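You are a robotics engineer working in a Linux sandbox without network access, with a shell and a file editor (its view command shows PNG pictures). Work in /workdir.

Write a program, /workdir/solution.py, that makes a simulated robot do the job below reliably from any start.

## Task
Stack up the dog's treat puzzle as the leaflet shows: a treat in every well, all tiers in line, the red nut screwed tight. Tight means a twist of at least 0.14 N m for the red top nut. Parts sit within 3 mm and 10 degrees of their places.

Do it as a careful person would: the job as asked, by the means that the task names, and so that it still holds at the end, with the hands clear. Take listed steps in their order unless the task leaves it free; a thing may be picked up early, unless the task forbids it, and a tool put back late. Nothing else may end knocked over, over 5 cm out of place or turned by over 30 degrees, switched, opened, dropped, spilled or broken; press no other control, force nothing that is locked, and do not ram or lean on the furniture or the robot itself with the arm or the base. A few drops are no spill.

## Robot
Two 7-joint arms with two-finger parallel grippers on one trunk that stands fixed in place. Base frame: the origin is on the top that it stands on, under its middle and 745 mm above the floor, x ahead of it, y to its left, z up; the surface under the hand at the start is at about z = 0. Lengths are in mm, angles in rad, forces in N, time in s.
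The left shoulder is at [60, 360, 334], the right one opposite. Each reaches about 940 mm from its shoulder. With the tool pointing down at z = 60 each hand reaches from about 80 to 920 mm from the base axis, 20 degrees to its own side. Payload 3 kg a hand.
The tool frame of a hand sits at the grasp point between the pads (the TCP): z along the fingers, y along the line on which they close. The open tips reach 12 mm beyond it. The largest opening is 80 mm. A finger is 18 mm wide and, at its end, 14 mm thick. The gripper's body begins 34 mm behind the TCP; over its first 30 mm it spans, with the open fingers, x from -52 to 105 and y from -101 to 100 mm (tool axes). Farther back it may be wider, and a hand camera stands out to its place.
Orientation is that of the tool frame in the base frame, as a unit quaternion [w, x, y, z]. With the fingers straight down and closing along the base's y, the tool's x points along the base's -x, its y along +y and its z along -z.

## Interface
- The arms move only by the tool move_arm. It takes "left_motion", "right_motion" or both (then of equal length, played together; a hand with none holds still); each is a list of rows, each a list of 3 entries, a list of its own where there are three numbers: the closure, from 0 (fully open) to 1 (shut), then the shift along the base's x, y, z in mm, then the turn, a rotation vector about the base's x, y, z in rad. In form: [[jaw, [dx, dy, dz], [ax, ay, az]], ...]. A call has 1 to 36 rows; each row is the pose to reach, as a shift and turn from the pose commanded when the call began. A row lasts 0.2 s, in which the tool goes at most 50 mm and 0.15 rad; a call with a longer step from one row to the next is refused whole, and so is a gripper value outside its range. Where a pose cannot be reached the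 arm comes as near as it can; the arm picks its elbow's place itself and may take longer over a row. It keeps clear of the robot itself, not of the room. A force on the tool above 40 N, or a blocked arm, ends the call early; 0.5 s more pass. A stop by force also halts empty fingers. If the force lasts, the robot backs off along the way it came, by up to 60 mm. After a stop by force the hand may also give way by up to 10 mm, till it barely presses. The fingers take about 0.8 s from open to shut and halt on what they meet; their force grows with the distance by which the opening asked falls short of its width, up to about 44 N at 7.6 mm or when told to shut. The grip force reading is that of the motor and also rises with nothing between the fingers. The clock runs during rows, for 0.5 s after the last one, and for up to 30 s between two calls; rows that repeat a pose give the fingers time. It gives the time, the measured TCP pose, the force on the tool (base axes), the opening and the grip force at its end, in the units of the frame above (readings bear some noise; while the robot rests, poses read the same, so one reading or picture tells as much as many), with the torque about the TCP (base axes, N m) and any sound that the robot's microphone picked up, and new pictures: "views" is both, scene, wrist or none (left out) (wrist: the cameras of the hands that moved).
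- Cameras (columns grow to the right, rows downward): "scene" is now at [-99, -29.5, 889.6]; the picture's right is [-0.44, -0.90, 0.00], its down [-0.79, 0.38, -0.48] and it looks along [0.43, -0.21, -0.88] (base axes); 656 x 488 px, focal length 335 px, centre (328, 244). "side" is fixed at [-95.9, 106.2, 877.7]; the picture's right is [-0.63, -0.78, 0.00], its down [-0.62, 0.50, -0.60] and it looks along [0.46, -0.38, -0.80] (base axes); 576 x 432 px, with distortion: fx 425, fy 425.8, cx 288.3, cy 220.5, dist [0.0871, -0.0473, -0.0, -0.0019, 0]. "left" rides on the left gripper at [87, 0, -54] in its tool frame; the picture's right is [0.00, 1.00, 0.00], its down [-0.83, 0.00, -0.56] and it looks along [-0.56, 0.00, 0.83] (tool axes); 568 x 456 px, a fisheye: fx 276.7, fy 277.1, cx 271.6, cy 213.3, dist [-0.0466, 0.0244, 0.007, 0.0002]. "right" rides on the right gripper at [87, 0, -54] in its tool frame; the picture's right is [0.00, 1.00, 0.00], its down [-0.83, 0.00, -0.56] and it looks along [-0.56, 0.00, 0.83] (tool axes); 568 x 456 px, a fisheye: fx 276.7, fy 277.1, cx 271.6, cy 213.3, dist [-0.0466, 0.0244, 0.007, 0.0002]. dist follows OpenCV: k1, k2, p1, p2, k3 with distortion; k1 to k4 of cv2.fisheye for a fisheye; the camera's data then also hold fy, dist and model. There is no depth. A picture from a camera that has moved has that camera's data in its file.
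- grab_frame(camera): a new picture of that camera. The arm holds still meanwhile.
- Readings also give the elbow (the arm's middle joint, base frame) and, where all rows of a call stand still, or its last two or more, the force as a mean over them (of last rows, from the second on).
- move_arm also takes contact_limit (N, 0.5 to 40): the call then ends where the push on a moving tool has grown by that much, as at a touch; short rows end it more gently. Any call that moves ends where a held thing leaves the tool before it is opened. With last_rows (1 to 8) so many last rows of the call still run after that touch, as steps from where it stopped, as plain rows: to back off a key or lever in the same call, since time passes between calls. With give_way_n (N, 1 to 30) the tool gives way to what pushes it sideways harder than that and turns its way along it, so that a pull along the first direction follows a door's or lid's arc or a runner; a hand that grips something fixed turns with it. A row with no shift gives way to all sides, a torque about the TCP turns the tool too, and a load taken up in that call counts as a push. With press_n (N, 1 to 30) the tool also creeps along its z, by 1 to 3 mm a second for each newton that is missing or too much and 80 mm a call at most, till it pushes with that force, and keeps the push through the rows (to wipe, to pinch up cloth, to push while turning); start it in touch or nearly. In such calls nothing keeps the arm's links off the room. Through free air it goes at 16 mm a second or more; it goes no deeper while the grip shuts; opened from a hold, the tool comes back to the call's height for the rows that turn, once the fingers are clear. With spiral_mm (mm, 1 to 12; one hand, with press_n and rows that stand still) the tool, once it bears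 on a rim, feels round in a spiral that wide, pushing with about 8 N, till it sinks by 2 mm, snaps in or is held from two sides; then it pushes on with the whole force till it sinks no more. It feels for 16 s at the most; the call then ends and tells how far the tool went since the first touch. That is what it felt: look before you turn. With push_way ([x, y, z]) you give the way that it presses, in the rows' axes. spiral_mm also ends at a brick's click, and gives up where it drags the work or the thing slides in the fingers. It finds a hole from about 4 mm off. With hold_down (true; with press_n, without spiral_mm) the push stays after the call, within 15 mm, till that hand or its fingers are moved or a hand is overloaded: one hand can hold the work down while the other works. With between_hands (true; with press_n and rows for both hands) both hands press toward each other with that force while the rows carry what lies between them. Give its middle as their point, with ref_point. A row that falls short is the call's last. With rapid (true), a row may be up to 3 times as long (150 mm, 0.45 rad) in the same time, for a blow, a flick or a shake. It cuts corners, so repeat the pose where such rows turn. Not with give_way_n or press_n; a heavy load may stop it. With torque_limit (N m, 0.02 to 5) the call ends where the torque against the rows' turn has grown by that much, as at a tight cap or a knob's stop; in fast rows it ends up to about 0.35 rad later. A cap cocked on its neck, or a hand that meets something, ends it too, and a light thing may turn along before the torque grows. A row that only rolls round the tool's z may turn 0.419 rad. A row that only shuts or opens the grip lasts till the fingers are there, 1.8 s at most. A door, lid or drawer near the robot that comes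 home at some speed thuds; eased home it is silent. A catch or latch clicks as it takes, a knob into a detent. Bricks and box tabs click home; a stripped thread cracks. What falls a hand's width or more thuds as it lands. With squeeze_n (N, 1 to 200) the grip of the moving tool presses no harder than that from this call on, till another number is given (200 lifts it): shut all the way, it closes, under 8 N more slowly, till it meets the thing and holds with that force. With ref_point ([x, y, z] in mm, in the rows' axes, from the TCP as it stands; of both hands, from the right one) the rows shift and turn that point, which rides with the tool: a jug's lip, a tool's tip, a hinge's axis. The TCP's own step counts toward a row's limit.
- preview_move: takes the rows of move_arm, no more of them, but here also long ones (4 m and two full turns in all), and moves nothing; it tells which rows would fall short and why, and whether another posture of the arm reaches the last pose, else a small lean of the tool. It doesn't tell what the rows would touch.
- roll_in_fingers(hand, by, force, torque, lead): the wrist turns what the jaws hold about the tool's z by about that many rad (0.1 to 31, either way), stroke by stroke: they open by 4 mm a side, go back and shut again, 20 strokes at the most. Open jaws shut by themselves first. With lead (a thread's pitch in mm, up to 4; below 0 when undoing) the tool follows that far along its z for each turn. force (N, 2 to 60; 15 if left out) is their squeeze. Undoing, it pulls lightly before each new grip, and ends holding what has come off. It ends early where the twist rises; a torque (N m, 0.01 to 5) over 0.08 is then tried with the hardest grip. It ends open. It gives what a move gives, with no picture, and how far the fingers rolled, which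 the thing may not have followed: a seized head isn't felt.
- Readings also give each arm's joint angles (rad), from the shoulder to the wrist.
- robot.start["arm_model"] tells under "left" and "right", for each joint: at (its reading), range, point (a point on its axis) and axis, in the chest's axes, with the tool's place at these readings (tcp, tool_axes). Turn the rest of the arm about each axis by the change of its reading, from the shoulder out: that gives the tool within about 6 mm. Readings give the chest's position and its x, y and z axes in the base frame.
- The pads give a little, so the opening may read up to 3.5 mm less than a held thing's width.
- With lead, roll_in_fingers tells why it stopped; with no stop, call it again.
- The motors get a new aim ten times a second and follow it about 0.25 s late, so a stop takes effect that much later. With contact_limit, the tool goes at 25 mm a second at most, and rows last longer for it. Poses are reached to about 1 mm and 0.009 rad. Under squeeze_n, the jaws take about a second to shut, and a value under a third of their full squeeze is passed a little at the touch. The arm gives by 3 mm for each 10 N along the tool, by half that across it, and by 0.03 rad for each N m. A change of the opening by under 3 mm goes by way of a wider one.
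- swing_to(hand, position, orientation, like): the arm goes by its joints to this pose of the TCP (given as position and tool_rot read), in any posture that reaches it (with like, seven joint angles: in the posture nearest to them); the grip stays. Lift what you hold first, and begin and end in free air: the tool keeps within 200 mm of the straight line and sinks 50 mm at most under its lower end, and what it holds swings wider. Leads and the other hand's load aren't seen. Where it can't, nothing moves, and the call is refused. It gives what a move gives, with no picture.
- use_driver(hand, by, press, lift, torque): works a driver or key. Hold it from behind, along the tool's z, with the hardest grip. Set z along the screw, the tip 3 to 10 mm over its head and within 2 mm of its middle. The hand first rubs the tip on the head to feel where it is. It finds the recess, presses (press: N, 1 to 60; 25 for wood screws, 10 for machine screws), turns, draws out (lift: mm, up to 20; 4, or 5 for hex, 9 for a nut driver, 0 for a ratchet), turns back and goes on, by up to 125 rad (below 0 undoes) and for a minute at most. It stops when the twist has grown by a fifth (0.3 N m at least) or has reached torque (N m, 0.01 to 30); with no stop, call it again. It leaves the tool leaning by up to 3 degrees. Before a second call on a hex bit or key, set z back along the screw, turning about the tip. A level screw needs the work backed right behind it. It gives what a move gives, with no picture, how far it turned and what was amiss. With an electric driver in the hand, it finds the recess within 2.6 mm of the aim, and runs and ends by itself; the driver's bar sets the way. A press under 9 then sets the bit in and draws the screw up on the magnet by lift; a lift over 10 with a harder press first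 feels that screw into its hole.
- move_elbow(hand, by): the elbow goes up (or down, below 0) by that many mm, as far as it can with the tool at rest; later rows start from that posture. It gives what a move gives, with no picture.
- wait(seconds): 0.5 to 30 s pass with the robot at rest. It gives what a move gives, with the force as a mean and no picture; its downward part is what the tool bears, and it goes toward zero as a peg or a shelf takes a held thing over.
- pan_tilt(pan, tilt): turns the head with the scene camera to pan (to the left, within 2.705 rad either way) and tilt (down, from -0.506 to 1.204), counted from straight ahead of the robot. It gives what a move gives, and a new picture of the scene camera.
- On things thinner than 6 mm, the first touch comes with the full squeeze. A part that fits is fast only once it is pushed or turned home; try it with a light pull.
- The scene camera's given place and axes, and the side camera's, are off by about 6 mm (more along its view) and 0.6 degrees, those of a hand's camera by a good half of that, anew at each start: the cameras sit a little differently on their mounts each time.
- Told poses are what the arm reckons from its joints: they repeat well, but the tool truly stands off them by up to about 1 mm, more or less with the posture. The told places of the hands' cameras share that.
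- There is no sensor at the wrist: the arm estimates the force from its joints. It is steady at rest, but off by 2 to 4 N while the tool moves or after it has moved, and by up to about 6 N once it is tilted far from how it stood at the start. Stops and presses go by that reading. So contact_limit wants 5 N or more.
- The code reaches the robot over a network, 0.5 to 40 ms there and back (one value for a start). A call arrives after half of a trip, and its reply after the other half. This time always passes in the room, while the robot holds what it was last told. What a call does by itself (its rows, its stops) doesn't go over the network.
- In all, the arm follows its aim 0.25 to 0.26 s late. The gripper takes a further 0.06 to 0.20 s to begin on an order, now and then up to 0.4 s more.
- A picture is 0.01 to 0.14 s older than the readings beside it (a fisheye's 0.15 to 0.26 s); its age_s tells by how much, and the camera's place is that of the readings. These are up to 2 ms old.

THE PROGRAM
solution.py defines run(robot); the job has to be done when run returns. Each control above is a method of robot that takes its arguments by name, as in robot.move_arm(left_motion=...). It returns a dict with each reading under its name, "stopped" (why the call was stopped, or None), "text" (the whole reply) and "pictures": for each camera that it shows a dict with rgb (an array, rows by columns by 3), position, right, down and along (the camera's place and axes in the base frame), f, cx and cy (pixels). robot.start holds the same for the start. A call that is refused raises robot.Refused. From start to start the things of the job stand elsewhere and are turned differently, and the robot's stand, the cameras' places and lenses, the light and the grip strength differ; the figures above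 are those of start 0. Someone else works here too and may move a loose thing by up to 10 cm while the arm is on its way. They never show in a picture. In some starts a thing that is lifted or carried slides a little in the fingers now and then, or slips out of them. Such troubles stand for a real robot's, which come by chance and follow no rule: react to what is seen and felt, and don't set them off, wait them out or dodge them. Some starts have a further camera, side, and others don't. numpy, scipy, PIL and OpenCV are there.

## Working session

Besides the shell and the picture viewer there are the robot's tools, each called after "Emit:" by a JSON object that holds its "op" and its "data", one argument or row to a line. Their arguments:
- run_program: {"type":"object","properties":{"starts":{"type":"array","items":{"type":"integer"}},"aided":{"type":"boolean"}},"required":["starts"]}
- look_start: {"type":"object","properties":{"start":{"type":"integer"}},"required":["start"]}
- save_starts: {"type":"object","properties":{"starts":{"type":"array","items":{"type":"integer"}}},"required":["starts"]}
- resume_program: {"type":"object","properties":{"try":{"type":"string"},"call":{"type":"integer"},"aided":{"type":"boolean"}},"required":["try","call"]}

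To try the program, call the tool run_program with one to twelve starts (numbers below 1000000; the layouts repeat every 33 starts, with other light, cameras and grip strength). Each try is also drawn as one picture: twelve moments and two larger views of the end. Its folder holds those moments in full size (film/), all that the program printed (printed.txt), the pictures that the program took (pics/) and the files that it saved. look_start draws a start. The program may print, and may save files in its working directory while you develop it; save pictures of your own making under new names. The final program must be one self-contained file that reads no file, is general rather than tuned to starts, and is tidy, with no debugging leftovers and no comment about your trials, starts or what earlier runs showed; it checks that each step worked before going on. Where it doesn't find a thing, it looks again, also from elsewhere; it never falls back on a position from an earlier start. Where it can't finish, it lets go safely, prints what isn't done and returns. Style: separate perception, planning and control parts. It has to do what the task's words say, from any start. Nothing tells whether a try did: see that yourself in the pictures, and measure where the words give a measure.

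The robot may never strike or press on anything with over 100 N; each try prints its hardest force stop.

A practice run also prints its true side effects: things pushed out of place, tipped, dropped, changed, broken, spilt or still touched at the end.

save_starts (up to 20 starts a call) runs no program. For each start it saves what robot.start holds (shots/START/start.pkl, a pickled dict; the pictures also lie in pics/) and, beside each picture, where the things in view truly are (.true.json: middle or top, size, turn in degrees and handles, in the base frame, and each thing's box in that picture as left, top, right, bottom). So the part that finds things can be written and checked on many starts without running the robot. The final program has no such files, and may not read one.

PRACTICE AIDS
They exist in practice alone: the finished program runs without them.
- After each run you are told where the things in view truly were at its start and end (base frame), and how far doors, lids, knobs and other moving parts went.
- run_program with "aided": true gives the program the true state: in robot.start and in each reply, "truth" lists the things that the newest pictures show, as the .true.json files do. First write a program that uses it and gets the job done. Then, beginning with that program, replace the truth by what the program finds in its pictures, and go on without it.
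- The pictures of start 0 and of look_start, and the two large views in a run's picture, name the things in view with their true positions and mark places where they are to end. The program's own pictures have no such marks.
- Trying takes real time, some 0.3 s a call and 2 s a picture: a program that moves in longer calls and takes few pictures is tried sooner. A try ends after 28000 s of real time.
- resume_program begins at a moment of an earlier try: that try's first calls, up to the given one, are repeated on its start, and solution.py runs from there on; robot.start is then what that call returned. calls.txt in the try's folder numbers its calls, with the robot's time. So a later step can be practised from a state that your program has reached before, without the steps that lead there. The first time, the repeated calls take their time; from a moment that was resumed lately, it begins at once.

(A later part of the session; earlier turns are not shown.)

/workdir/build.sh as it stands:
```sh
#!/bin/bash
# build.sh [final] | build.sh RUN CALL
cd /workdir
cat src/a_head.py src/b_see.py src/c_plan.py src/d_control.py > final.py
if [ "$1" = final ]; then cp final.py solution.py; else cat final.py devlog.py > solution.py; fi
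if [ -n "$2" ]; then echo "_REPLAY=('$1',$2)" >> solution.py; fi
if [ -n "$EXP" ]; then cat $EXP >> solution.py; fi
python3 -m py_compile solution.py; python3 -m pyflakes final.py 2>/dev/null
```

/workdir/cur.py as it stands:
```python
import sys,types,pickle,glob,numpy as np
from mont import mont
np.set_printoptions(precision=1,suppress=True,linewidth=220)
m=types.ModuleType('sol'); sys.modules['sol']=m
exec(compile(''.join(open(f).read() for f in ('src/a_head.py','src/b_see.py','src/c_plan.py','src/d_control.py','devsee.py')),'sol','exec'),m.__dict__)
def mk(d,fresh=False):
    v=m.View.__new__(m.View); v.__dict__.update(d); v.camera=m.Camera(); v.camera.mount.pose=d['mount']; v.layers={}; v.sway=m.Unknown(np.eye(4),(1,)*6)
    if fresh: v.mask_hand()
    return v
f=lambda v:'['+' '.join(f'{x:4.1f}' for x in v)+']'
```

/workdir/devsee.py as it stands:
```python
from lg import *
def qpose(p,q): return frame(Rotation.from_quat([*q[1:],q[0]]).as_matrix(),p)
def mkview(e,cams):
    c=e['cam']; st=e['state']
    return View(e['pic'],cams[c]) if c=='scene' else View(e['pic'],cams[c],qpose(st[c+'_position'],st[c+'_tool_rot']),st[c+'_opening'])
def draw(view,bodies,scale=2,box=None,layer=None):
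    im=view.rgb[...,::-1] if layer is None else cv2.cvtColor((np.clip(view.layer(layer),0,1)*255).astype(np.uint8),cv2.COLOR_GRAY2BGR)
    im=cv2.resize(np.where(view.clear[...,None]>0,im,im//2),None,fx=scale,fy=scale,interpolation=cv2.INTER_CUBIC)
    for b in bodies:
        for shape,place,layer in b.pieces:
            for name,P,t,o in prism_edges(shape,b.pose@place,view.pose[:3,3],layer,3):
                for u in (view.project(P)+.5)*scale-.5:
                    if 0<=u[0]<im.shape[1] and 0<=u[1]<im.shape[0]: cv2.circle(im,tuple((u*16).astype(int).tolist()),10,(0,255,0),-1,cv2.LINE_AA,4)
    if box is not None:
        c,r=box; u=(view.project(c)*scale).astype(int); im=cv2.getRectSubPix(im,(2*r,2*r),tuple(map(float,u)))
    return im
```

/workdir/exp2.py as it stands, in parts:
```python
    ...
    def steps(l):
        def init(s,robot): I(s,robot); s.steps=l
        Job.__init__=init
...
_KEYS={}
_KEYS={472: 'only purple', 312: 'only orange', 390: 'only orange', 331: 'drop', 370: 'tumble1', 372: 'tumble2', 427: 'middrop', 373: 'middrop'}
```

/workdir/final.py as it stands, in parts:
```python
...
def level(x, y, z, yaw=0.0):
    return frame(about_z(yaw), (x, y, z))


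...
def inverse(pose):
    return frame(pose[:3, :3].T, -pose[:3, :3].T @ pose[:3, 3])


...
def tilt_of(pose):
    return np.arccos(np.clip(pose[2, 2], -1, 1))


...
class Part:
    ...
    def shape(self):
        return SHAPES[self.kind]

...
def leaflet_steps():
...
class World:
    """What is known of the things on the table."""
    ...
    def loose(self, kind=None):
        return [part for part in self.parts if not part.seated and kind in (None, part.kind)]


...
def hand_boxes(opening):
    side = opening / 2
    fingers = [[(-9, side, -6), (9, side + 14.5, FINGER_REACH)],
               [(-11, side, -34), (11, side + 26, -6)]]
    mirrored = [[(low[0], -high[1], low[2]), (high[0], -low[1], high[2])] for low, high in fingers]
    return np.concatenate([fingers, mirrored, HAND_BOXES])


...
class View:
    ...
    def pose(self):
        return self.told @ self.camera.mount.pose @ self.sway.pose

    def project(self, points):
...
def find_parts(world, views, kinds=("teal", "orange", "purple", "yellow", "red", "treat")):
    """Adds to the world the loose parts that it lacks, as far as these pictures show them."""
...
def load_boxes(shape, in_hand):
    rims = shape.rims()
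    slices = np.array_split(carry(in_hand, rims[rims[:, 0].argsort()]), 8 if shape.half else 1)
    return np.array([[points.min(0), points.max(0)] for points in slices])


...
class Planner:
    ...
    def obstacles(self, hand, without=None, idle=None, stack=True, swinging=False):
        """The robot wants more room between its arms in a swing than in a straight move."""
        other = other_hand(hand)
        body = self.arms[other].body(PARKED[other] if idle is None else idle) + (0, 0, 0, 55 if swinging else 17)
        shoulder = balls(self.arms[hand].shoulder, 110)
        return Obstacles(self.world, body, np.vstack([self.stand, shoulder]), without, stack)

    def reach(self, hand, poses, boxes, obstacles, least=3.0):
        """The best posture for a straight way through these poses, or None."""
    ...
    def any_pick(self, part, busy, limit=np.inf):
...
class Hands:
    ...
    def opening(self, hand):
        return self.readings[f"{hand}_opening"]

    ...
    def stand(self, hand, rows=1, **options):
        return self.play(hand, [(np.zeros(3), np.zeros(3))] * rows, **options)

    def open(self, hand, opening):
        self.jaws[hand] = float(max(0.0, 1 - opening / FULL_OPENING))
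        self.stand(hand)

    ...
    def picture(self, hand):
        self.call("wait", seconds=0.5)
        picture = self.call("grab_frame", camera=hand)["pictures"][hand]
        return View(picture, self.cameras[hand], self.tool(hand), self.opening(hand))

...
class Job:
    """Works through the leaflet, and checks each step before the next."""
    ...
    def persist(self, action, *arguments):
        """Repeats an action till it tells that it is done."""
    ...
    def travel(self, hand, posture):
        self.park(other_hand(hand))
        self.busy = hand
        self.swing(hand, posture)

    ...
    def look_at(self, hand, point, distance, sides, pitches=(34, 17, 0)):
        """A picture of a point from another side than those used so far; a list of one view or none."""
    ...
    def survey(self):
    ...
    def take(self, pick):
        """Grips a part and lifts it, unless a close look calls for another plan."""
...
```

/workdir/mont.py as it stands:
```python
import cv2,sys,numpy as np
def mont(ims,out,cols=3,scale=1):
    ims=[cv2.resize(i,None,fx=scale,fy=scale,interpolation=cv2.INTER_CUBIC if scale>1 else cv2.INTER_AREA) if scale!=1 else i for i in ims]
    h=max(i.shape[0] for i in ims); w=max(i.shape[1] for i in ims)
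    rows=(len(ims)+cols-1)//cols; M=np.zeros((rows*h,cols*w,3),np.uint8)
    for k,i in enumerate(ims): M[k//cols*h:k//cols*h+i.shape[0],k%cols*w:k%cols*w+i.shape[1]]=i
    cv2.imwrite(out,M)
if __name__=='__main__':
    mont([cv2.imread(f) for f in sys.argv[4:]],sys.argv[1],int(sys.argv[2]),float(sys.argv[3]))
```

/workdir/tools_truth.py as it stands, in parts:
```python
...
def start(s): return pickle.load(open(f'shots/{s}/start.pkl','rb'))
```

```bash
cd /workdir && cat > exp3.py <<'E'

def _EXP(r):
    key=round(r.start['right_position'][0]*10); dice=np.random.default_rng(key); S=leaflet_steps()
    def dump(v): return {**{k:x for k,x in v.__dict__.items() if k not in('camera','layers','sway')},'mount':v.camera.mount.pose}
    def work(j):
        j.survey(); k=_KEYS[round(key/10)]; slabs=[S[2],S[5],S[8],S[11]]; out=[]; w=j.world
        j.steps=slabs[:k]
        while j.steps: j.placed=None; j.persist(j.advance,j.steps[0]); j.steps.pop(0)
        a0=dice.uniform(0,7); j.steps=[S[-1]]
        for n,kind in enumerate(['red']+[s.kind for s in slabs[k:]]+['treat']):
            try:
                for _ in range(4):
                    pick=next(filter(None,(j.planner.any_pick(p,j.busy) for p in w.loose(kind) if p.views)),None)
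                    if pick: j.take(pick)
                    if w.load or not pick: break
                if not w.load: continue
                load=w.load; h=load.hand; boxes=np.vstack([hand_boxes(70),load_boxes(load.part.shape,load.in_hand)]); re=None
                for _ in range(200):
                    a=a0+n*2.2+dice.normal(0,0.3); far=dice.uniform(35,95) if load.part.shape.half else dice.uniform(25,80)
                    t=level(*(w.base[:2,3]+far*np.array([np.cos(a),np.sin(a)])),dice.uniform(165,185),dice.uniform(0,7))@inverse(load.in_hand)
                    re=j.planner.reach(h,[t],boxes,j.planner.obstacles(h,swinging=True),least=15)
                    if re and re.cost<3: break
                j.travel(h,re.posture); j.hands.open(h,j.hands.opening(h)+12); j.hands.stand(h,8); w.load=None
                j.hands.picture(h); sides=[]; V=j.look_at(h,t[:3,3]*(1,1,0),260,sides)
                T=lambda:min((x for x in r.truth if kind in x['name'].split()),key=lambda x:min(np.linalg.norm(x['centre']-p.pose[:3,3]) for p in w.parts if p.kind==kind)*-1 if kind=='treat' else 0,default=None)
                c=np.array(T()['centre']) if T() else t[:3,3]*(1,1,0)
                for _ in range(3): V+=j.look_at(h,c,200,sides,(17,0))
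                tr=T(); print(kind,tr and (tr['centre'],tr['tilt'],tr['yaw']))
                out.append(dict(kind=kind,truth=tr,all=r.truth,views=[dump(v) for v in V],board=w.board,base=w.base,leaflet=w.leaflet,parts=[(p.kind,p.pose,p.seated) for p in w.parts]))
                _pickle.dump(out,open('samples.pkl','wb'))
                if tr: w.parts.append(Part(kind,level(*tr['centre'],np.radians(tr['yaw']))))
            except (Setback,AttributeError) as e: print('!!',kind,e); w.load=None
        j.steps=[]
    Job.work=work; Job.finish=lambda j:None
E
python3 - <<'E'
import pickle
K={}
for n,w in {0:0,9:0,12:0,16:1,20:1,21:1,23:2,25:0}.items():
    K[round(round(pickle.load(open(f'/workdir/shots/{n}/start.pkl','rb'))['right_position'][0]*10)/10)]=w
print(K,len(K)); open('/workdir/exp3.py','a').write(f'_KEYS={K}\n')
E
EXP=exp3.py ./build.sh
```

```text
{406: 0, 430: 0, 365: 0, 444: 1, 413: 1, 422: 1, 434: 2, 395: 0} 8
```

Emit:
{"op": "run_program", "data": {
  "starts": [0,9,12,16,20,21,23,25],
  "aided": true
}}

```text
start 0: the program ran to its end; ended at 327 s after 198 calls; force stops 0; side effects: tower orange was dropped, not set down; tower teal was dropped, not set down; tower purple was dropped, not set down; tower cover was dropped, not set down; picture: runs/024_start0/film.png
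truly, at the start (base frame, mm): teal puzzle tier middle [665.0, -424.0, 19.0], turned -49.0 degrees; orange puzzle tier middle [318.0, -71.0, 21.0], turned -135.0 degrees; purple puzzle tier middle [255.0, -7.0, 21.0], turned -135.0 degrees; yellow puzzle cover middle [544.0, -247.0, 17.0], turned 130.0 degrees; round dog treat middle [109.0, -230.0, 8.0], turned 94.0 degrees; round dog treat middle [204.0, -180.0, 18.0], turned -38.0 degrees; round dog treat middle [329.0, -431.0, 8.0], turned -3.0 degrees; round dog treat middle [549.0, -537.0, 8.0], turned -50.0 degrees; round dog treat middle [98.0, -61.0, 8.0], turned -103.0 degrees; round dog treat middle [520.0, -353.0, 18.0], turned -95.0 degrees; round dog treat middle [203.0, 71.0, 8.0], turned -164.0 degrees; round dog treat middle [386.0, -509.0, 8.0], turned 159.0 degrees; red top nut middle [417.0, -137.0, 21.0], turned -88.0 degrees; puzzle leaflet middle [639.0, -68.0, 133.0], turned -45.0 degrees; puzzle base middle [357.0, -265.0, 74.0], turned -45.0 degrees; white toy board middle [400.0, -223.0, 5.0], turned -45.0 degrees
truly, at the end (base frame, mm): teal puzzle tier middle [341.0, -123.0, 21.0], turned 15.0 degrees; orange puzzle tier middle [318.0, -372.0, 23.0], turned -172.0 degrees; purple puzzle tier middle [433.0, -249.0, 35.0], turned 108.0 degrees; yellow puzzle cover middle [241.0, -257.0, 30.0], turned -123.0 degrees; round dog treat middle [109.0, -230.0, 8.0], turned 94.0 degrees; round dog treat middle [204.0, -180.0, 18.0], turned -38.0 degrees; round dog treat middle [329.0, -431.0, 8.0], turned -3.0 degrees; round dog treat middle [549.0, -537.0, 8.0], turned -50.0 degrees; round dog treat middle [98.0, -61.0, 8.0], turned -103.0 degrees; round dog treat middle [553.0, -412.0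, 18.0], turned -96.0 degrees; round dog treat middle [203.0, 71.0, 8.0], turned -164.0 degrees; round dog treat middle [362.0, -306.0, 52.0], turned -141.0 degrees; red top nut middle [466.0, -197.0, 21.0], turned -143.0 degrees; puzzle base middle [354.0, -265.0, 74.0], turned -42.0 degrees; white toy board middle [400.0, -223.0, 5.0], turned -45.0 degrees; puzzle leaflet middle [639.0, -68.0, 133.0], turned -45.0 degrees
red ([456.0, -195.0, 21.0], 0, -143.0)
teal ([344.0, -134.0, 33.0], 151, 18.0)
orange ([313.0, -345.0, 34.0], 19, -156.0)
purple ([433.0, -249.0, 35.0], 39, 108.0)
yellow ([241.0, -257.0, 30.0], 24, -123.0)
treat ([362.0, -306.0, 52.0], 0, -141.0)
S13 r r r r r p r
MB 273 real 546 s; cpu 47 calls 199

start 9: the program ran to its end; ended at 362 s after 204 calls; force stops 0; side effects: none; picture: runs/024_start9/film.png
truly, at the start (base frame, mm): teal puzzle tier middle [700.0, -406.0, 17.0], turned -161.0 degrees; orange puzzle tier middle [417.0, -97.0, 21.0], turned 123.0 degrees; purple puzzle tier middle [216.0, -11.0, 21.0], turned -110.0 degrees; yellow puzzle cover middle [564.0, -324.0, 17.0], turned -135.0 degrees; round dog treat middle [244.0, -306.0, 8.0], turned 26.0 degrees; round dog treat middle [516.0, -295.0, 18.0], turned 63.0 degrees; round dog treat middle [197.0, -216.0, 18.0], turned 126.0 degrees; round dog treat middle [282.0, -393.0, 8.0], turned 9.0 degrees; round dog treat middle [209.0, -276.0, 12.0], turned 136.0 degrees; round dog treat middle [511.0, -193.0, 18.0], turned -147.0 degrees; round dog treat middle [144.0, -247.0, 8.0], turned -42.0 degrees; round dog treat middle [373.0, -482.0, 8.0], turned 18.0 degrees; red top nut middle [460.0, -459.0, 21.0], turned 44.0 degrees; puzzle leaflet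 middle [629.0, -64.0, 133.0], turned -45.0 degrees; puzzle base middle [357.0, -265.0, 74.0], turned -45.0 degrees; white toy board middle [400.0, -223.0, 5.0], turned -45.0 degrees
truly, at the end (base frame, mm): teal puzzle tier middle [693.0, -469.0, 11.0], turned 169.0 degrees; orange puzzle tier middle [400.0, -418.0, 21.0], turned -171.0 degrees; purple puzzle tier middle [474.0, -252.0, 28.0], turned 77.0 degrees; yellow puzzle cover middle [319.0, -254.0, 51.0], turned -130.0 degrees; round dog treat middle [244.0, -306.0, 8.0], turned 26.0 degrees; round dog treat middle [516.0, -295.0, 18.0], turned 63.0 degrees; round dog treat middle [197.0, -216.0, 18.0], turned 126.0 degrees; round dog treat middle [379.0, -282.0, 51.0], turned 8.0 degrees; round dog treat middle [209.0, -276.0, 12.0], turned 136.0 degrees; round dog treat middle [527.0, -190.0, 18.0], turned -140.0 degrees; round dog treat middle [144.0, -247.0, 8.0], turned -42.0 degrees; round dog treat middle [373.0, -482.0, 8.0], turned 18.0 degrees; red top nut middle [531.0, -122.0, 18.0], turned 15.0 degrees; puzzle base middle [357.0, -265.0, 74.0], turned -45.0 degrees; white toy board middle [400.0, -223.0, 5.0], turned -45.0 degrees; puzzle leaflet middle [629.0, -64.0, 133.0], turned -45.0 degrees
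red ([531.0, -122.0, 18.0], 148, 15.0)
   !82 move_arm stopped in row 4 (right hand): the held thing left the tool; the commanded pose is now the measured one
!! teal the teal tier is not between the fingers
orange ([400.0, -418.0, 21.0], 180, -171.0)
purple ([474.0, -252.0, 28.0], 165, 77.0)
yellow ([319.0, -254.0, 51.0], 0, -130.0)
treat ([379.0, -282.0, 51.0], 0, 8.0)
S13 r p r r r r
MB 253 real 588 s; cpu 51 calls 205

start 12: the program ran to its end; ended at 353 s after 212 calls; force stops 0; side effects: tower teal was dropped, not set down; tower orange was dropped, not set down; tower purple was dropped, not set down; tower cover was dropped, not set down; picture: runs/024_start12/film.png
truly, at the start (base frame, mm): teal puzzle tier middle [648.0, -407.0, 21.0], turned -19.0 degrees; orange puzzle tier middle [349.0, -116.0, 21.0], turned 135.0 degrees; purple puzzle tier middle [255.0, -7.0, 21.0], turned -135.0 degrees; yellow puzzle cover middle [552.0, -304.0, 17.0], turned -135.0 degrees; round dog treat middle [438.0, -207.0, 18.0], turned -77.0 degrees; round dog treat middle [405.0, -506.0, 8.0], turned -132.0 degrees; round dog treat middle [190.0, -100.0, 18.0], turned 166.0 degrees; round dog treat middle [448.0, -554.0, 8.0], turned -11.0 degrees; round dog treat middle [156.0, -6.0, 12.0], turned -138.0 degrees; round dog treat middle [235.0, -294.0, 8.0], turned 1.0 degrees; round dog treat middle [268.0, -329.0, 8.0], turned -85.0 degrees; round dog treat middle [496.0, -239.0, 18.0], turned 160.0 degrees; red top nut middle [453.0, -124.0, 21.0], turned 110.0 degrees; puzzle leaflet middle [629.0, -64.0, 133.0], turned -45.0 degrees; puzzle base middle [357.0, -265.0, 74.0], turned -45.0 degrees; white toy board middle [400.0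, -223.0, 5.0], turned -45.0 degrees
truly, at the end (base frame, mm): teal puzzle tier middle [269.0, -326.0, 26.0], turned 138.0 degrees; orange puzzle tier middle [461.0, -254.0, 27.0], turned 117.0 degrees; purple puzzle tier middle [353.0, -211.0, 55.0], turned -3.0 degrees; yellow puzzle cover middle [373.0, -347.0, 43.0], turned -9.0 degrees; round dog treat middle [438.0, -211.0, 18.0], turned -79.0 degrees; round dog treat middle [405.0, -506.0, 8.0], turned -132.0 degrees; round dog treat middle [403.0, -234.0, 74.0], turned -58.0 degrees; round dog treat middle [448.0, -554.0, 8.0], turned -11.0 degrees; round dog treat middle [156.0, -6.0, 12.0], turned -138.0 degrees; round dog treat middle [233.0, -294.0, 8.0], turned 1.0 degrees; round dog treat middle [262.0, -333.0, 8.0], turned -78.0 degrees; round dog treat middle [500.0, -238.0, 18.0], turned 161.0 degrees; red top nut middle [347.0, -190.0, 33.0], turned 84.0 degrees; puzzle base middle [357.0, -265.0, 74.0], turned -45.0 degrees; white toy board middle [400.0, -223.0, 5.0], turned -45.0 degrees; puzzle leaflet middle [629.0, -64.0, 133.0], turned -45.0 degrees
red ([347.0, -190.0, 33.0], 0, 84.0)
   !81 refused swing_to it found no way there; nothing moved
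   !86 refused swing_to it found no way there; nothing moved
   !92 refused swing_to it found no way there; nothing moved
teal ([268.0, -325.0, 25.0], 172, 138.0)
orange ([465.0, -259.0, 35.0], 178, 125.0)
purple ([353.0, -211.0, 55.0], 1, -3.0)
yellow ([373.0, -347.0, 43.0], 35, -9.0)
treat ([403.0, -234.0, 74.0], 1, -58.0)
S13 r r r r r r
MB 242 real 568 s; cpu 44 calls 213

start 16: the program ran to its end; ended at 304 s after 176 calls; force stops 0; side effects: none; picture: runs/024_start16/film.png
truly, at the start (base frame, mm): teal puzzle tier middle [635.0, -355.0, 21.0], turned 48.0 degrees; orange puzzle tier middle [318.0, -71.0, 21.0], turned -135.0 degrees; purple puzzle tier middle [212.0, 3.0, 21.0], turned -69.0 degrees; yellow puzzle cover middle [552.0, -304.0, 17.0], turned -135.0 degrees; round dog treat middle [411.0, -435.0, 18.0], turned -43.0 degrees; round dog treat middle [485.0, -543.0, 12.0], turned 17.0 degrees; round dog treat middle [222.0, -321.0, 8.0], turned -82.0 degrees; round dog treat middle [404.0, -187.0, 18.0], turned 126.0 degrees; round dog treat middle [468.0, -99.0, 18.0], turned 10.0 degrees; round dog treat middle [325.0, -388.0, 12.0], turned 134.0 degrees; round dog treat middle [117.0, -209.0, 8.0], turned -78.0 degrees; round dog treat middle [502.0, -206.0, 18.0], turned -113.0 degrees; red top nut middle [673.0, -418.0, 11.0], turned 65.0 degrees; puzzle leaflet middle [629.0, -64.0, 133.0], turned -45.0 degrees; puzzle base middle [357.0, -265.0, 74.0], turned -45.0 degrees; white toy board middle [400.0, -223.0, 5.0], turned -45.0 degrees
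truly, at the end (base frame, mm): teal puzzle tier middle [357.0, -265.0, 55.0], turned -44.0 degrees; orange puzzle tier middle [439.0, -347.0, 37.0], turned 36.0 degrees; purple puzzle tier middle [213.0, 3.0, 21.0], turned -69.0 degrees; yellow puzzle cover middle [344.0, -314.0, 81.0], turned 65.0 degrees; round dog treat middle [411.0, -435.0, 18.0], turned -43.0 degrees; round dog treat middle [485.0, -543.0, 12.0], turned 17.0 degrees; round dog treat middle [222.0, -321.0, 8.0], turned -82.0 degrees; round dog treat middle [404.0, -187.0, 18.0], turned 126.0 degrees; round dog treat middle [468.0, -99.0, 18.0], turned 10.0 degrees; round dog treat middle [325.0, -388.0, 12.0], turned 134.0 degrees; round dog treat middle [117.0, -209.0, 8.0], turned -78.0 degrees; round dog treat middle [483.0, -289.0, 22.0], turned -164.0 degrees; red top nut middle [334.0, -256.0, 77.0], turned -31.0 degrees; white toy board middle [400.0, -223.0, 5.0], turned -45.0 degrees; puzzle base middle [357.0, -265.0, 74.0], turned -45.0 degrees; puzzle leaflet middle [629.0, -64.0, 133.0], turned -45.0 degrees
red ([332.0, -256.0, 77.0], 1, -33.0)
orange ([439.0, -347.0, 37.0], 90, 36.0)
   !119 move_arm stopped in row 4 (left hand): the held thing left the tool; the commanded pose is now the measured one
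!! purple the purple tier is not between the fingers
yellow ([343.0, -314.0, 81.0], 58, 65.0)
treat ([483.0, -289.0, 22.0], 90, -164.0)
S13 0.0. r r r r
MB 260 real 510 s; cpu 42 calls 177

start 20: the program ran to its end; ended at 328 s after 198 calls; force stops 0; side effects: none; picture: runs/024_start20/film.png
truly, at the start (base frame, mm): teal puzzle tier middle [615.0, -368.0, 21.0], turned -135.0 degrees; orange puzzle tier middle [318.0, -71.0, 21.0], turned -135.0 degrees; purple puzzle tier middle [255.0, -7.0, 21.0], turned -135.0 degrees; yellow puzzle cover middle [552.0, -304.0, 17.0], turned -135.0 degrees; round dog treat middle [148.0, -12.0, 8.0], turned 150.0 degrees; round dog treat middle [320.0, -353.0, 18.0], turned -142.0 degrees; round dog treat middle [486.0, -145.0, 18.0], turned -151.0 degrees; round dog treat middle [662.0, -425.0, 12.0], turned 52.0 degrees; round dog treat middle [433.0, -94.0, 18.0], turned -55.0 degrees; round dog treat middle [392.0, -157.0, 18.0], turned 46.0 degrees; round dog treat middle [228.0, 59.0, 12.0], turned -87.0 degrees; round dog treat middle [593.0, -493.0, 8.0], turned -5.0 degrees; red top nut middle [412.0, -483.0, 11.0], turned -59.0 degrees; puzzle leaflet middle [629.0, -64.0, 133.0], turned -45.0 degrees; puzzle base middle [357.0, -265.0, 74.0], turned -45.0 degrees; white toy board middle [400.0, -223.0, 5.0], turned -45.0 degrees
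truly, at the end (base frame, mm): teal puzzle tier middle [357.0, -266.0, 55.0], turned 135.0 degrees; orange puzzle tier middle [437.0, -241.0, 29.0], turned 139.0 degrees; purple puzzle tier middle [382.0, -132.0, 30.0], turned 14.0 degrees; yellow puzzle cover middle [331.0, -402.0, 22.0], turned -148.0 degrees; round dog treat middle [148.0, -12.0, 8.0], turned 150.0 degrees; round dog treat middle [324.0, -366.0, 18.0], turned -131.0 degrees; round dog treat middle [432.0, -289.0, 33.0], turned -19.0 degrees; round dog treat middle [662.0, -425.0, 12.0], turned 52.0 degrees; round dog treat middle [429.0, -72.0, 18.0], turned -61.0 degrees; round dog treat middle [392.0, -157.0, 18.0], turned 46.0 degrees; round dog treat middle [228.0, 59.0, 12.0], turned -87.0 degrees; round dog treat middle [593.0, -493.0, 8.0], turned -5.0 degrees; red top nut middle [309.0, -338.0, 27.0], turned -50.0 degrees; puzzle base middle [357.0, -265.0, 74.0], turned -45.0 degrees; white toy board middle [400.0, -223.0, 5.0], turned -45.0 degrees; puzzle leaflet middle [629.0, -64.0, 133.0], turned -45.0 degrees
red ([303.0, -235.0, 77.0], 178, -119.0)
orange ([436.0, -241.0, 29.0], 16, 140.0)
purple ([382.0, -132.0, 30.0], 21, 14.0)
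yellow ([331.0, -402.0, 22.0], 21, -148.0)
treat ([432.0, -289.0, 33.0], 20, -19.0)
S13 1.0. p r r r r r
MB 236 real 536 s; cpu 38 calls 199

start 21: the program ran to its end; ended at 335 s after 192 calls; force stops 0; side effects: tower cover was dropped, not set down; tower purple was dropped, not set down; tower orange was dropped, not set down; picture: runs/024_start21/film.png
truly, at the start (base frame, mm): teal puzzle tier middle [651.0, -440.0, 19.0], turned -76.0 degrees; orange puzzle tier middle [293.0, -102.0, 21.0], turned 44.0 degrees; purple puzzle tier middle [278.0, -15.0, 21.0], turned -134.0 degrees; yellow puzzle cover middle [509.0, -525.0, 17.0], turned 74.0 degrees; round dog treat middle [401.0, -423.0, 18.0], turned 30.0 degrees; round dog treat middle [309.0, -344.0, 18.0], turned 4.0 degrees; round dog treat middle [149.0, -243.0, 8.0], turned -124.0 degrees; round dog treat middle [368.0, -126.0, 18.0], turned -128.0 degrees; round dog treat middle [455.0, -73.0, 18.0], turned 15.0 degrees; round dog treat middle [265.0, -387.0, 8.0], turned 117.0 degrees; round dog treat middle [204.0, 34.0, 12.0], turned -137.0 degrees; round dog treat middle [449.0, -234.0, 18.0], turned 35.0 degrees; red top nut middle [545.0, -171.0, 21.0], turned -174.0 degrees; puzzle leaflet middle [629.0, -64.0, 133.0], turned -45.0 degrees; white toy board middle [400.0, -223.0, 5.0], turned -45.0 degrees; puzzle base middle [357.0, -265.0, 74.0], turned -45.0 degrees
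truly, at the end (base frame, mm): teal puzzle tier middle [358.0, -265.0, 55.0], turned 133.0 degrees; orange puzzle tier middle [262.0, -312.0, 43.0], turned -126.0 degrees; purple puzzle tier middle [480.0, -213.0, 29.0], turned 146.0 degrees; yellow puzzle cover middle [287.0, -167.0, 25.0], turned -3.0 degrees; round dog treat middle [401.0, -423.0, 18.0], turned 30.0 degrees; round dog treat middle [358.0, -364.0, 18.0], turned 16.0 degrees; round dog treat middle [149.0, -243.0, 8.0], turned -124.0 degrees; round dog treat middle [321.0, -308.0, 30.0], turned 54.0 degrees; round dog treat middle [455.0, -73.0, 18.0], turned 15.0 degrees; round dog treat middle [265.0, -387.0, 8.0], turned 117.0 degrees; round dog treat middle [204.0, 34.0, 12.0], turned -137.0 degrees; round dog treat middle [458.0, -235.0, 18.0], turned 54.0 degrees; red top nut middle [420.0, -136.0, 21.0], turned -38.0 degrees; puzzle base middle [357.0, -265.0, 74.0], turned -45.0 degrees; white toy board middle [400.0, -223.0, 5.0], turned -45.0 degrees; puzzle leaflet middle [629.0, -64.0, 133.0], turned -45.0 degrees
truly, parts that move: fridge door turns from 0 (shut) to 112 (open) degrees: 0 at the start, 0 to 0 on the way, 0 at the end
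red ([420.0, -141.0, 21.0], 0, -45.0)
orange ([265.0, -308.0, 44.0], 26, -127.0)
purple ([480.0, -213.0, 29.0], 19, 146.0)
yellow ([287.0, -167.0, 25.0], 11, -3.0)
treat ([358.0, -364.0, 18.0], 0, 16.0)
S13 0.0. r r r r r
MB 237 real 560 s; cpu 37 calls 193

start 23: the program ran to its end; ended at 390 s after 236 calls; force stops 0; side effects: none; picture: runs/024_start23/film.png
truly, at the start (base frame, mm): teal puzzle tier middle [611.0, -358.0, 21.0], turned -112.0 degrees; orange puzzle tier middle [283.0, -35.0, 21.0], turned -135.0 degrees; purple puzzle tier middle [219.0, 28.0, 21.0], turned -135.0 degrees; yellow puzzle cover middle [516.0, -269.0, 17.0], turned -135.0 degrees; round dog treat middle [108.0, -224.0, 8.0], turned 169.0 degrees; round dog treat middle [393.0, -127.0, 18.0], turned -53.0 degrees; round dog treat middle [90.0, -93.0, 18.0], turned 22.0 degrees; round dog treat middle [512.0, -146.0, 18.0], turned -108.0 degrees; round dog treat middle [192.0, -264.0, 8.0], turned -129.0 degrees; round dog treat middle [418.0, -33.0, 18.0], turned 156.0 degrees; round dog treat middle [121.0, 45.0, 8.0], turned 6.0 degrees; round dog treat middle [483.0, -209.0, 18.0], turned -83.0 degrees; red top nut middle [289.0, -366.0, 11.0], turned 70.0 degrees; puzzle leaflet middle [594.0, -28.0, 133.0], turned -45.0 degrees; white toy board middle [364.0, -187.0, 5.0], turned -45.0 degrees; puzzle base middle [322.0, -230.0, 74.0], turned -45.0 degrees
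truly, at the end (base frame, mm): teal puzzle tier middle [321.0, -230.0, 55.0], turned 134.0 degrees; orange puzzle tier middle [321.0, -230.0, 77.0], turned -42.0 degrees; purple puzzle tier middle [457.0, -306.0, 21.0], turned 68.0 degrees; yellow puzzle cover middle [392.0, -213.0, 28.0], turned -61.0 degrees; round dog treat middle [108.0, -224.0, 8.0], turned 169.0 degrees; round dog treat middle [482.0, -65.0, 12.0], turned -45.0 degrees; round dog treat middle [90.0, -93.0, 18.0], turned 22.0 degrees; round dog treat middle [512.0, -146.0, 18.0], turned -108.0 degrees; round dog treat middle [192.0, -264.0, 8.0], turned -129.0 degrees; round dog treat middle [418.0, -33.0, 18.0], turned 156.0 degrees; round dog treat middle [283.0, -252.0, 30.0], turned 88.0 degrees; round dog treat middle [483.0, -209.0, 18.0], turned -83.0 degrees; red top nut middle [295.0, -215.0, 99.0], turned 4.0 degrees; puzzle base middle [322.0, -230.0, 74.0], turned -45.0 degrees; white toy board middle [364.0, -187.0, 5.0], turned -45.0 degrees; puzzle leaflet middle [594.0, -28.0, 133.0], turned -45.0 degrees
Trying again: the orange tier did not slide down the post
red ([295.0, -213.0, 99.0], 1, 1.0)
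purple ([421.0, -292.0, 37.0], 90, 68.0)
yellow ([392.0, -213.0, 28.0], 17, -61.0)
treat ([283.0, -252.0, 30.0], 0, 88.0)
S13 1.0. 1.0. r r p p r p p r
MB 278 real 692 s; cpu 54 calls 237

start 25: the program ran to its end; ended at 243 s after 131 calls; force stops 0; side effects: none; picture: runs/024_start25/film.png
truly, at the start (base frame, mm): teal puzzle tier middle [677.0, -389.0, 21.0], turned -86.0 degrees; orange puzzle tier middle [374.0, -66.0, 21.0], turned -24.0 degrees; purple puzzle tier middle [197.0, 18.0, 20.0], turned 52.0 degrees; yellow puzzle cover middle [552.0, -304.0, 17.0], turned -135.0 degrees; round dog treat middle [159.0, -275.0, 8.0], turned -15.0 degrees; round dog treat middle [360.0, -483.0, 8.0], turned -101.0 degrees; round dog treat middle [315.0, -426.0, 8.0], turned -72.0 degrees; round dog treat middle [577.0, -503.0, 12.0], turned 47.0 degrees; round dog treat middle [525.0, -169.0, 18.0], turned -102.0 degrees; round dog treat middle [545.0, -413.0, 18.0], turned -172.0 degrees; round dog treat middle [288.0, -101.0, 18.0], turned -113.0 degrees; round dog treat middle [413.0, -493.0, 8.0], turned 20.0 degrees; red top nut middle [509.0, -245.0, 21.0], turned 82.0 degrees; puzzle leaflet middle [629.0, -64.0, 133.0], turned -45.0 degrees; puzzle base middle [357.0, -265.0, 74.0], turned -45.0 degrees; white toy board middle [400.0, -223.0, 5.0], turned -45.0 degrees
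truly, at the end (base frame, mm): teal puzzle tier middle [395.0, -211.0, 31.0], turned -43.0 degrees; orange puzzle tier middle [549.0, -303.0, 35.0], turned -135.0 degrees; purple puzzle tier middle [197.0, 18.0, 20.0], turned 52.0 degrees; yellow puzzle cover middle [552.0, -304.0, 17.0], turned -135.0 degrees; round dog treat middle [159.0, -275.0, 8.0], turned -15.0 degrees; round dog treat middle [360.0, -483.0, 8.0], turned -101.0 degrees; round dog treat middle [315.0, -426.0, 8.0], turned -72.0 degrees; round dog treat middle [577.0, -503.0, 12.0], turned 47.0 degrees; round dog treat middle [346.0, -289.0, 52.0], turned 9.0 degrees; round dog treat middle [545.0, -413.0, 18.0], turned -172.0 degrees; round dog treat middle [288.0, -101.0, 18.0], turned -113.0 degrees; round dog treat middle [413.0, -493.0, 8.0], turned 20.0 degrees; red top nut middle [383.0, -309.0, 55.0], turned -72.0 degrees; puzzle base middle [357.0, -265.0, 74.0], turned -45.0 degrees; white toy board middle [400.0, -223.0, 5.0], turned -45.0 degrees; puzzle leaflet middle [629.0, -64.0, 133.0], turned -45.0 degrees
red ([383.0, -309.0, 55.0], 3, -72.0)
teal ([395.0, -211.0, 31.0], 22, -43.0)
!! orange 'NoneType' object has no attribute 'posture'
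!! purple the right arm finds no way to its goal
treat ([346.0, -289.0, 52.0], 0, 9.0)
S13 r r r p r
MB 275 real 431 s; cpu 54 calls 132
```

```bash
cd /workdir && cat > smp.py <<'E'
from cur import *
import cv2
def samples():
    out=[]
    for fn in sorted(glob.glob('runs/024_*/samples.pkl')):
        for k,s in enumerate(pickle.load(open(fn,'rb'))):
            s['id']=fn.split('/')[1][9:]+s['kind'][:3]; out.append(s)
    return out
def world_of(s):
    w=m.World(s['board'],s['base'],s['leaflet']); w.parts=[m.Part(*p) for p in s['parts']]; return w
def crop(v,c,half=110,zoom=1.3,img=None):
    u=v.project(np.array([c],float))[0].round().astype(int).clip(0,500)
    im=np.pad(v.rgb if img is None else img,((300,300),(300,300),(0,0)))[u[1]+300-half:u[1]+300+half,u[0]+300-half:u[0]+300+half,::-1]
    return cv2.resize(np.ascontiguousarray(im),None,fx=zoom,fy=zoom)
E
cat > z.py <<'E'
from smp import *
ims=[]
for s in samples():
    if s['kind'] in('red','treat') or not s['truth']: continue
    im=crop(mk(s['views'][1]),s['truth']['centre'],120,1.1); cv2.putText(im,f"{s['id']} {s['truth']['tilt']} n{len(s['views'])}",(3,14),0,0.5,(255,255,0),1); ims.append(im)
mont(ims,'v/a.png',6,1)
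E
python3 z.py
```

```text
Traceback (most recent call last):
  File "/workdir/z.py", line 5, in <module>
    im=crop(mk(s['views'][1]),s['truth']['centre'],120,1.1); cv2.putText(im,f"{s['id']} {s['truth']['tilt']} n{len(s['views'])}",(3,14),0,0.5,(255,255,0),1); ims.append(im)
               ~~~~~~~~~~^^^
IndexError: list index out of range
```

View /workdir/v/a.png

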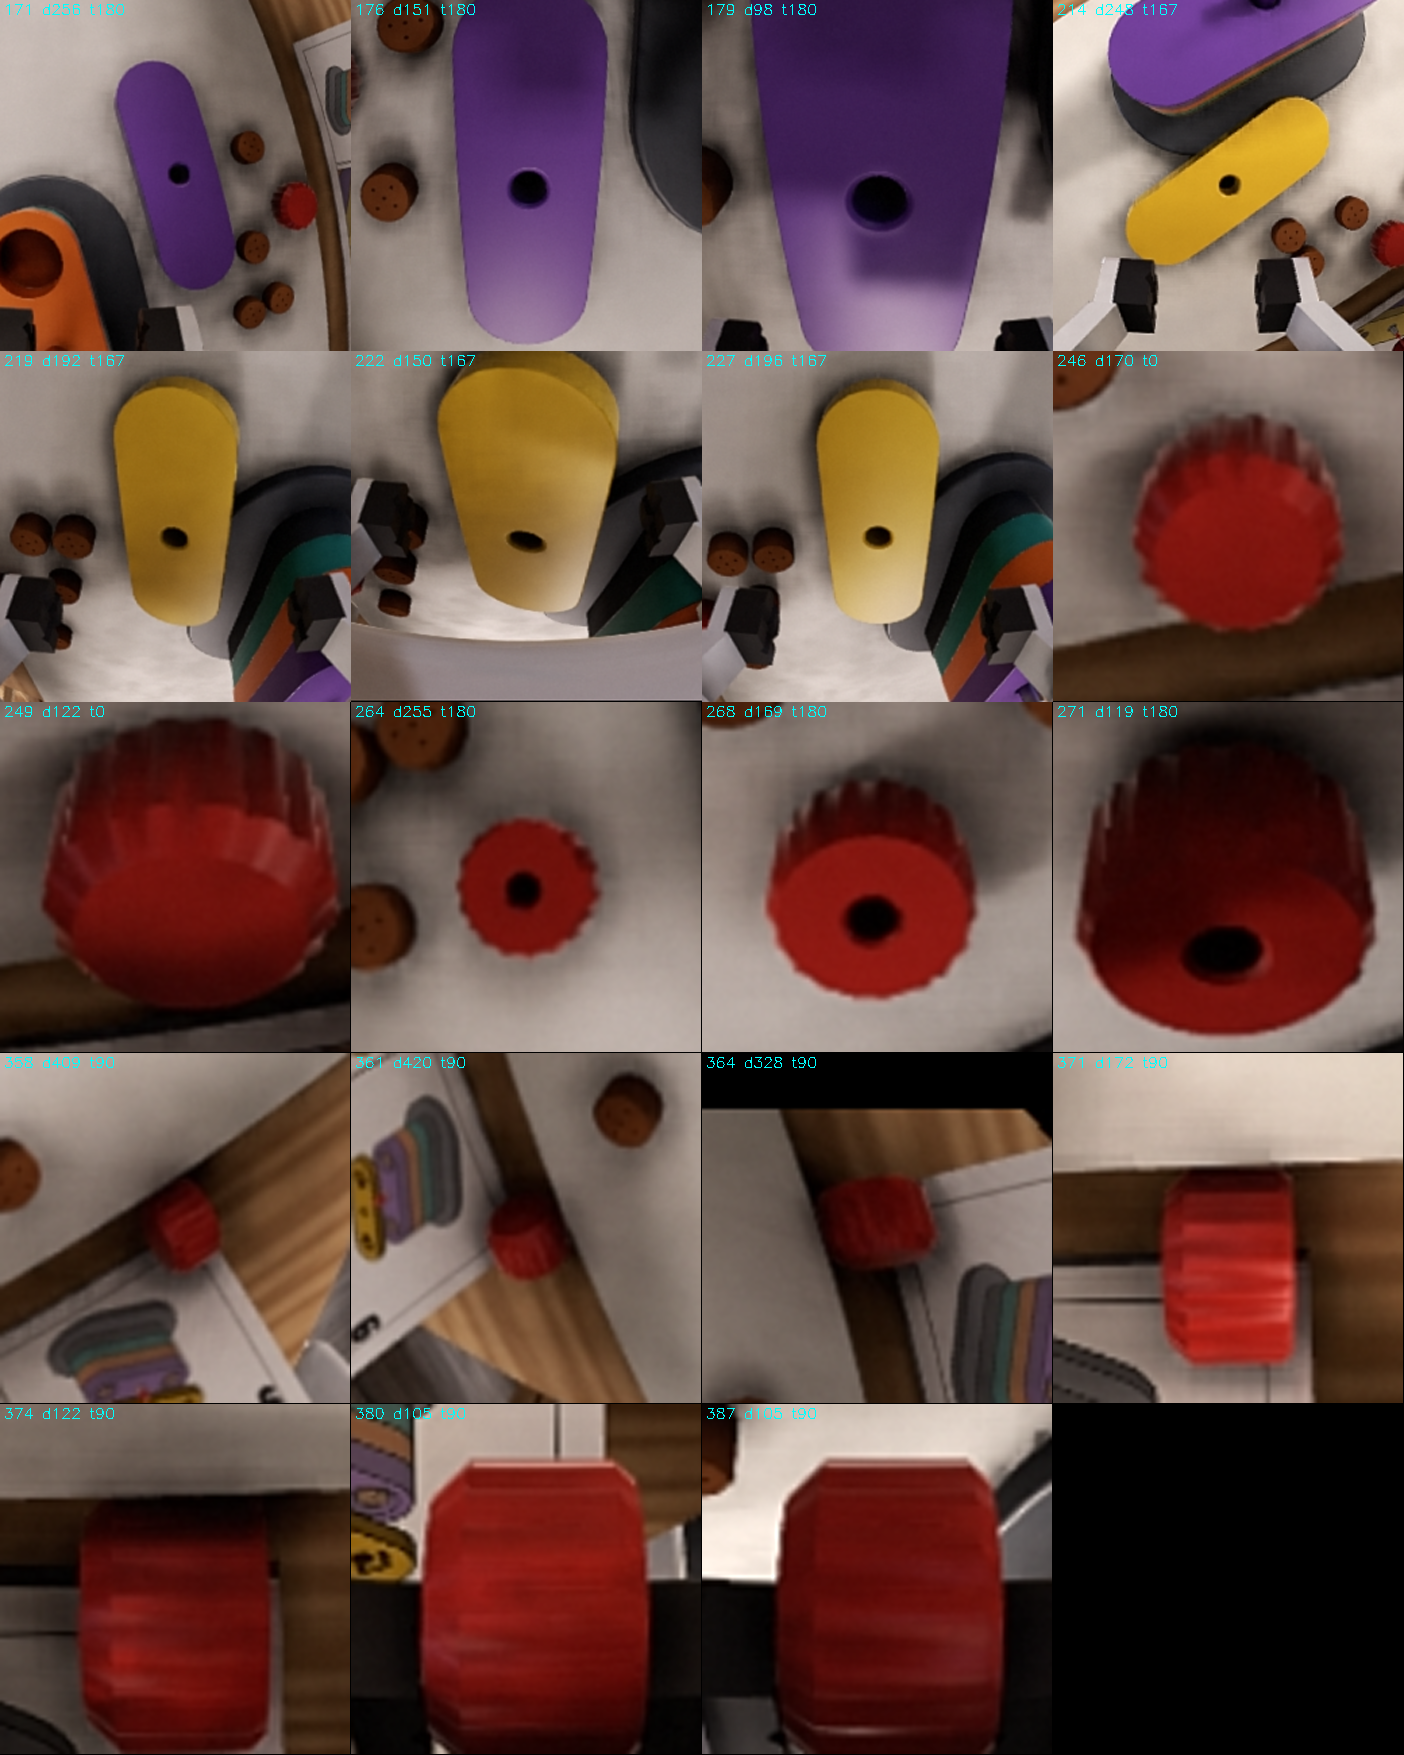

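```bash
cd /workdir && cat > z.py <<'E'
from smp import *
ims=[]
for s in samples():
    print(s['id'],len(s['views']),end='; ')
    if s['kind'] in('red','treat') or not s['truth'] or not s['views']: continue
    im=crop(mk(s['views'][:2][-1]),s['truth']['centre'],120,1.0); cv2.putText(im,f"{s['id']} {s['truth']['tilt']} n{len(s['views'])}",(3,14),0,0.5,(255,255,0),1); ims.append(im)
mont(ims,'v/b.png',6,1)
E
python3 z.py
```

```text
0red 4; 0tea 4; 0ora 4; 0pur 4; 0yel 1; 0tre 4; 12red 4; 12tea 4; 12ora 4; 12pur 4; 12yel 4; 12tre 4; 16red 4; 16ora 4; 16yel 4; 16tre 4; 20red 4; 20ora 4; 20pur 4; 20yel 4; 20tre 4; 21red 4; 21ora 1; 21pur 4; 21yel 4; 21tre 4; 23red 4; 23pur 4; 23yel 4; 23tre 1; 25red 4; 25tea 4; 25tre 4; 9red 4; 9ora 4; 9pur 4; 9yel 4; 9tre 4; 
```

View /workdir/v/b.png

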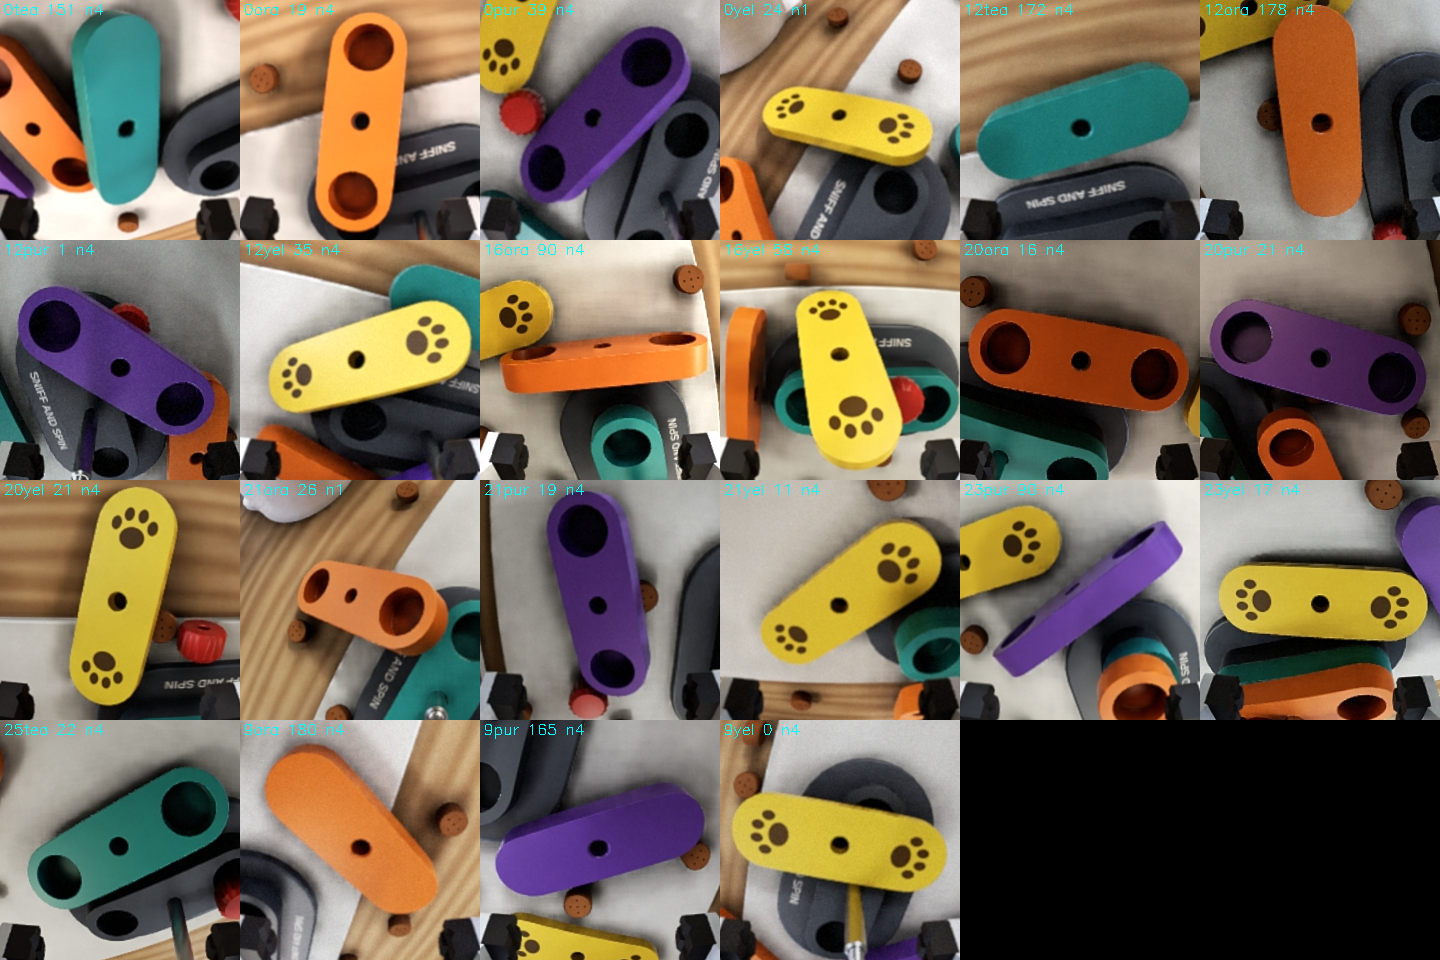

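```bash
cd /workdir && cat > t_drop.py <<'E'
from smp import *
import time
sel=sys.argv[2:] ; mode=sys.argv[1]; bad=0; R={}
for s in samples():
    if not s['truth'] or sel and not any(x in s['id'] for x in sel): continue
    w=world_of(s); V=[mk(d) for d in s['views']]; V={'all':V,'one':V[:1],'two':V[:2],'three':V[1:] or V}[mode]; kind=s['kind']; t=s['truth']; t0=time.time()
    # the earlier drops, as they were found
    for p in w.parts:
        k=(s['id'][:-3],p.kind)
        if k in R and p.kind!='treat': p.pose=R[k]
    n=len(w.parts); Q=[]; E=m.examine
    def ex(*a):
        b=E(*a); Q.append(b); return b
    m.examine=ex; m.find_parts(w,V,(kind,)); m.examine=E
    if len(w.parts)==n: print(s['id'],'NOT FOUND',t['tilt'],[round(b.quality,2) for b in Q]); bad+=1; continue
    p=w.parts[-1]; R[(s['id'][:-3],kind)]=p.pose; q=max(b.quality for b in Q); e=p.pose[:3,3]-t['centre']; tilt=np.degrees(m.tilt_of(p.pose))
    dt=tilt-t['tilt'] if kind!='treat' else min(tilt,180-tilt)-min(t['tilt'],180-t['tilt'])
    ok=np.abs(e).max()<3.5 and abs(dt)<(6 if p.shape.half else 12); bad+=not ok
    if not ok or sel: print(s['id'],'ok ' if ok else 'BAD',len(V),f(e),f"tilt {tilt:.0f}/{t['tilt']} q {q:.2f} {time.time()-t0:.1f}s")
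if mode=='all' and not sel: pickle.dump(R,open('v/found.pkl','wb'))
print('bad',bad)
E
python3 t_drop.py all
```

```text
0tea BAD 4 [-1.3  0.1 -0.1] tilt 28/151 q 0.52 0.9s
0tre BAD 4 [-100.5 -94.0 -40.1] tilt 90/0 q 0.49 0.8s
12tea BAD 4 [ 0.6  0.7  0.3] tilt 10/172 q 0.57 1.1s
12ora NOT FOUND 178 [np.float64(0.23), np.float64(0.13)]
12pur NOT FOUND 1 [np.float64(0.23), np.float64(0.21)]
16ora NOT FOUND 90 [np.float64(0.15)]
16yel BAD 4 [-1.9 29.5 -46.0] tilt 11/58 q 0.36 1.2s
20red BAD 4 [ 0.3 -0.0  0.3] tilt 0/178 q 0.48 0.9s
20tre BAD 4 [ 1.3 -1.4 -5.5] tilt 0/20 q 0.47 0.8s
23pur NOT FOUND 90 [np.float64(0.11)]
23yel BAD 4 [-1.3  0.1 -11.0] tilt 0/17 q 0.63 0.5s
9red BAD 4 [ 1.9  0.5  0.8] tilt 34/148 q 0.72 1.1s
9ora BAD 4 [ 0.5 -0.3  0.1] tilt 0/180 q 0.57 1.1s
9pur BAD 4 [ 0.1 -1.9 -0.0] tilt 15/165 q 0.56 0.9s
9yel NOT FOUND 0 [np.float64(0.18), np.float64(0.18)]
bad 15
```

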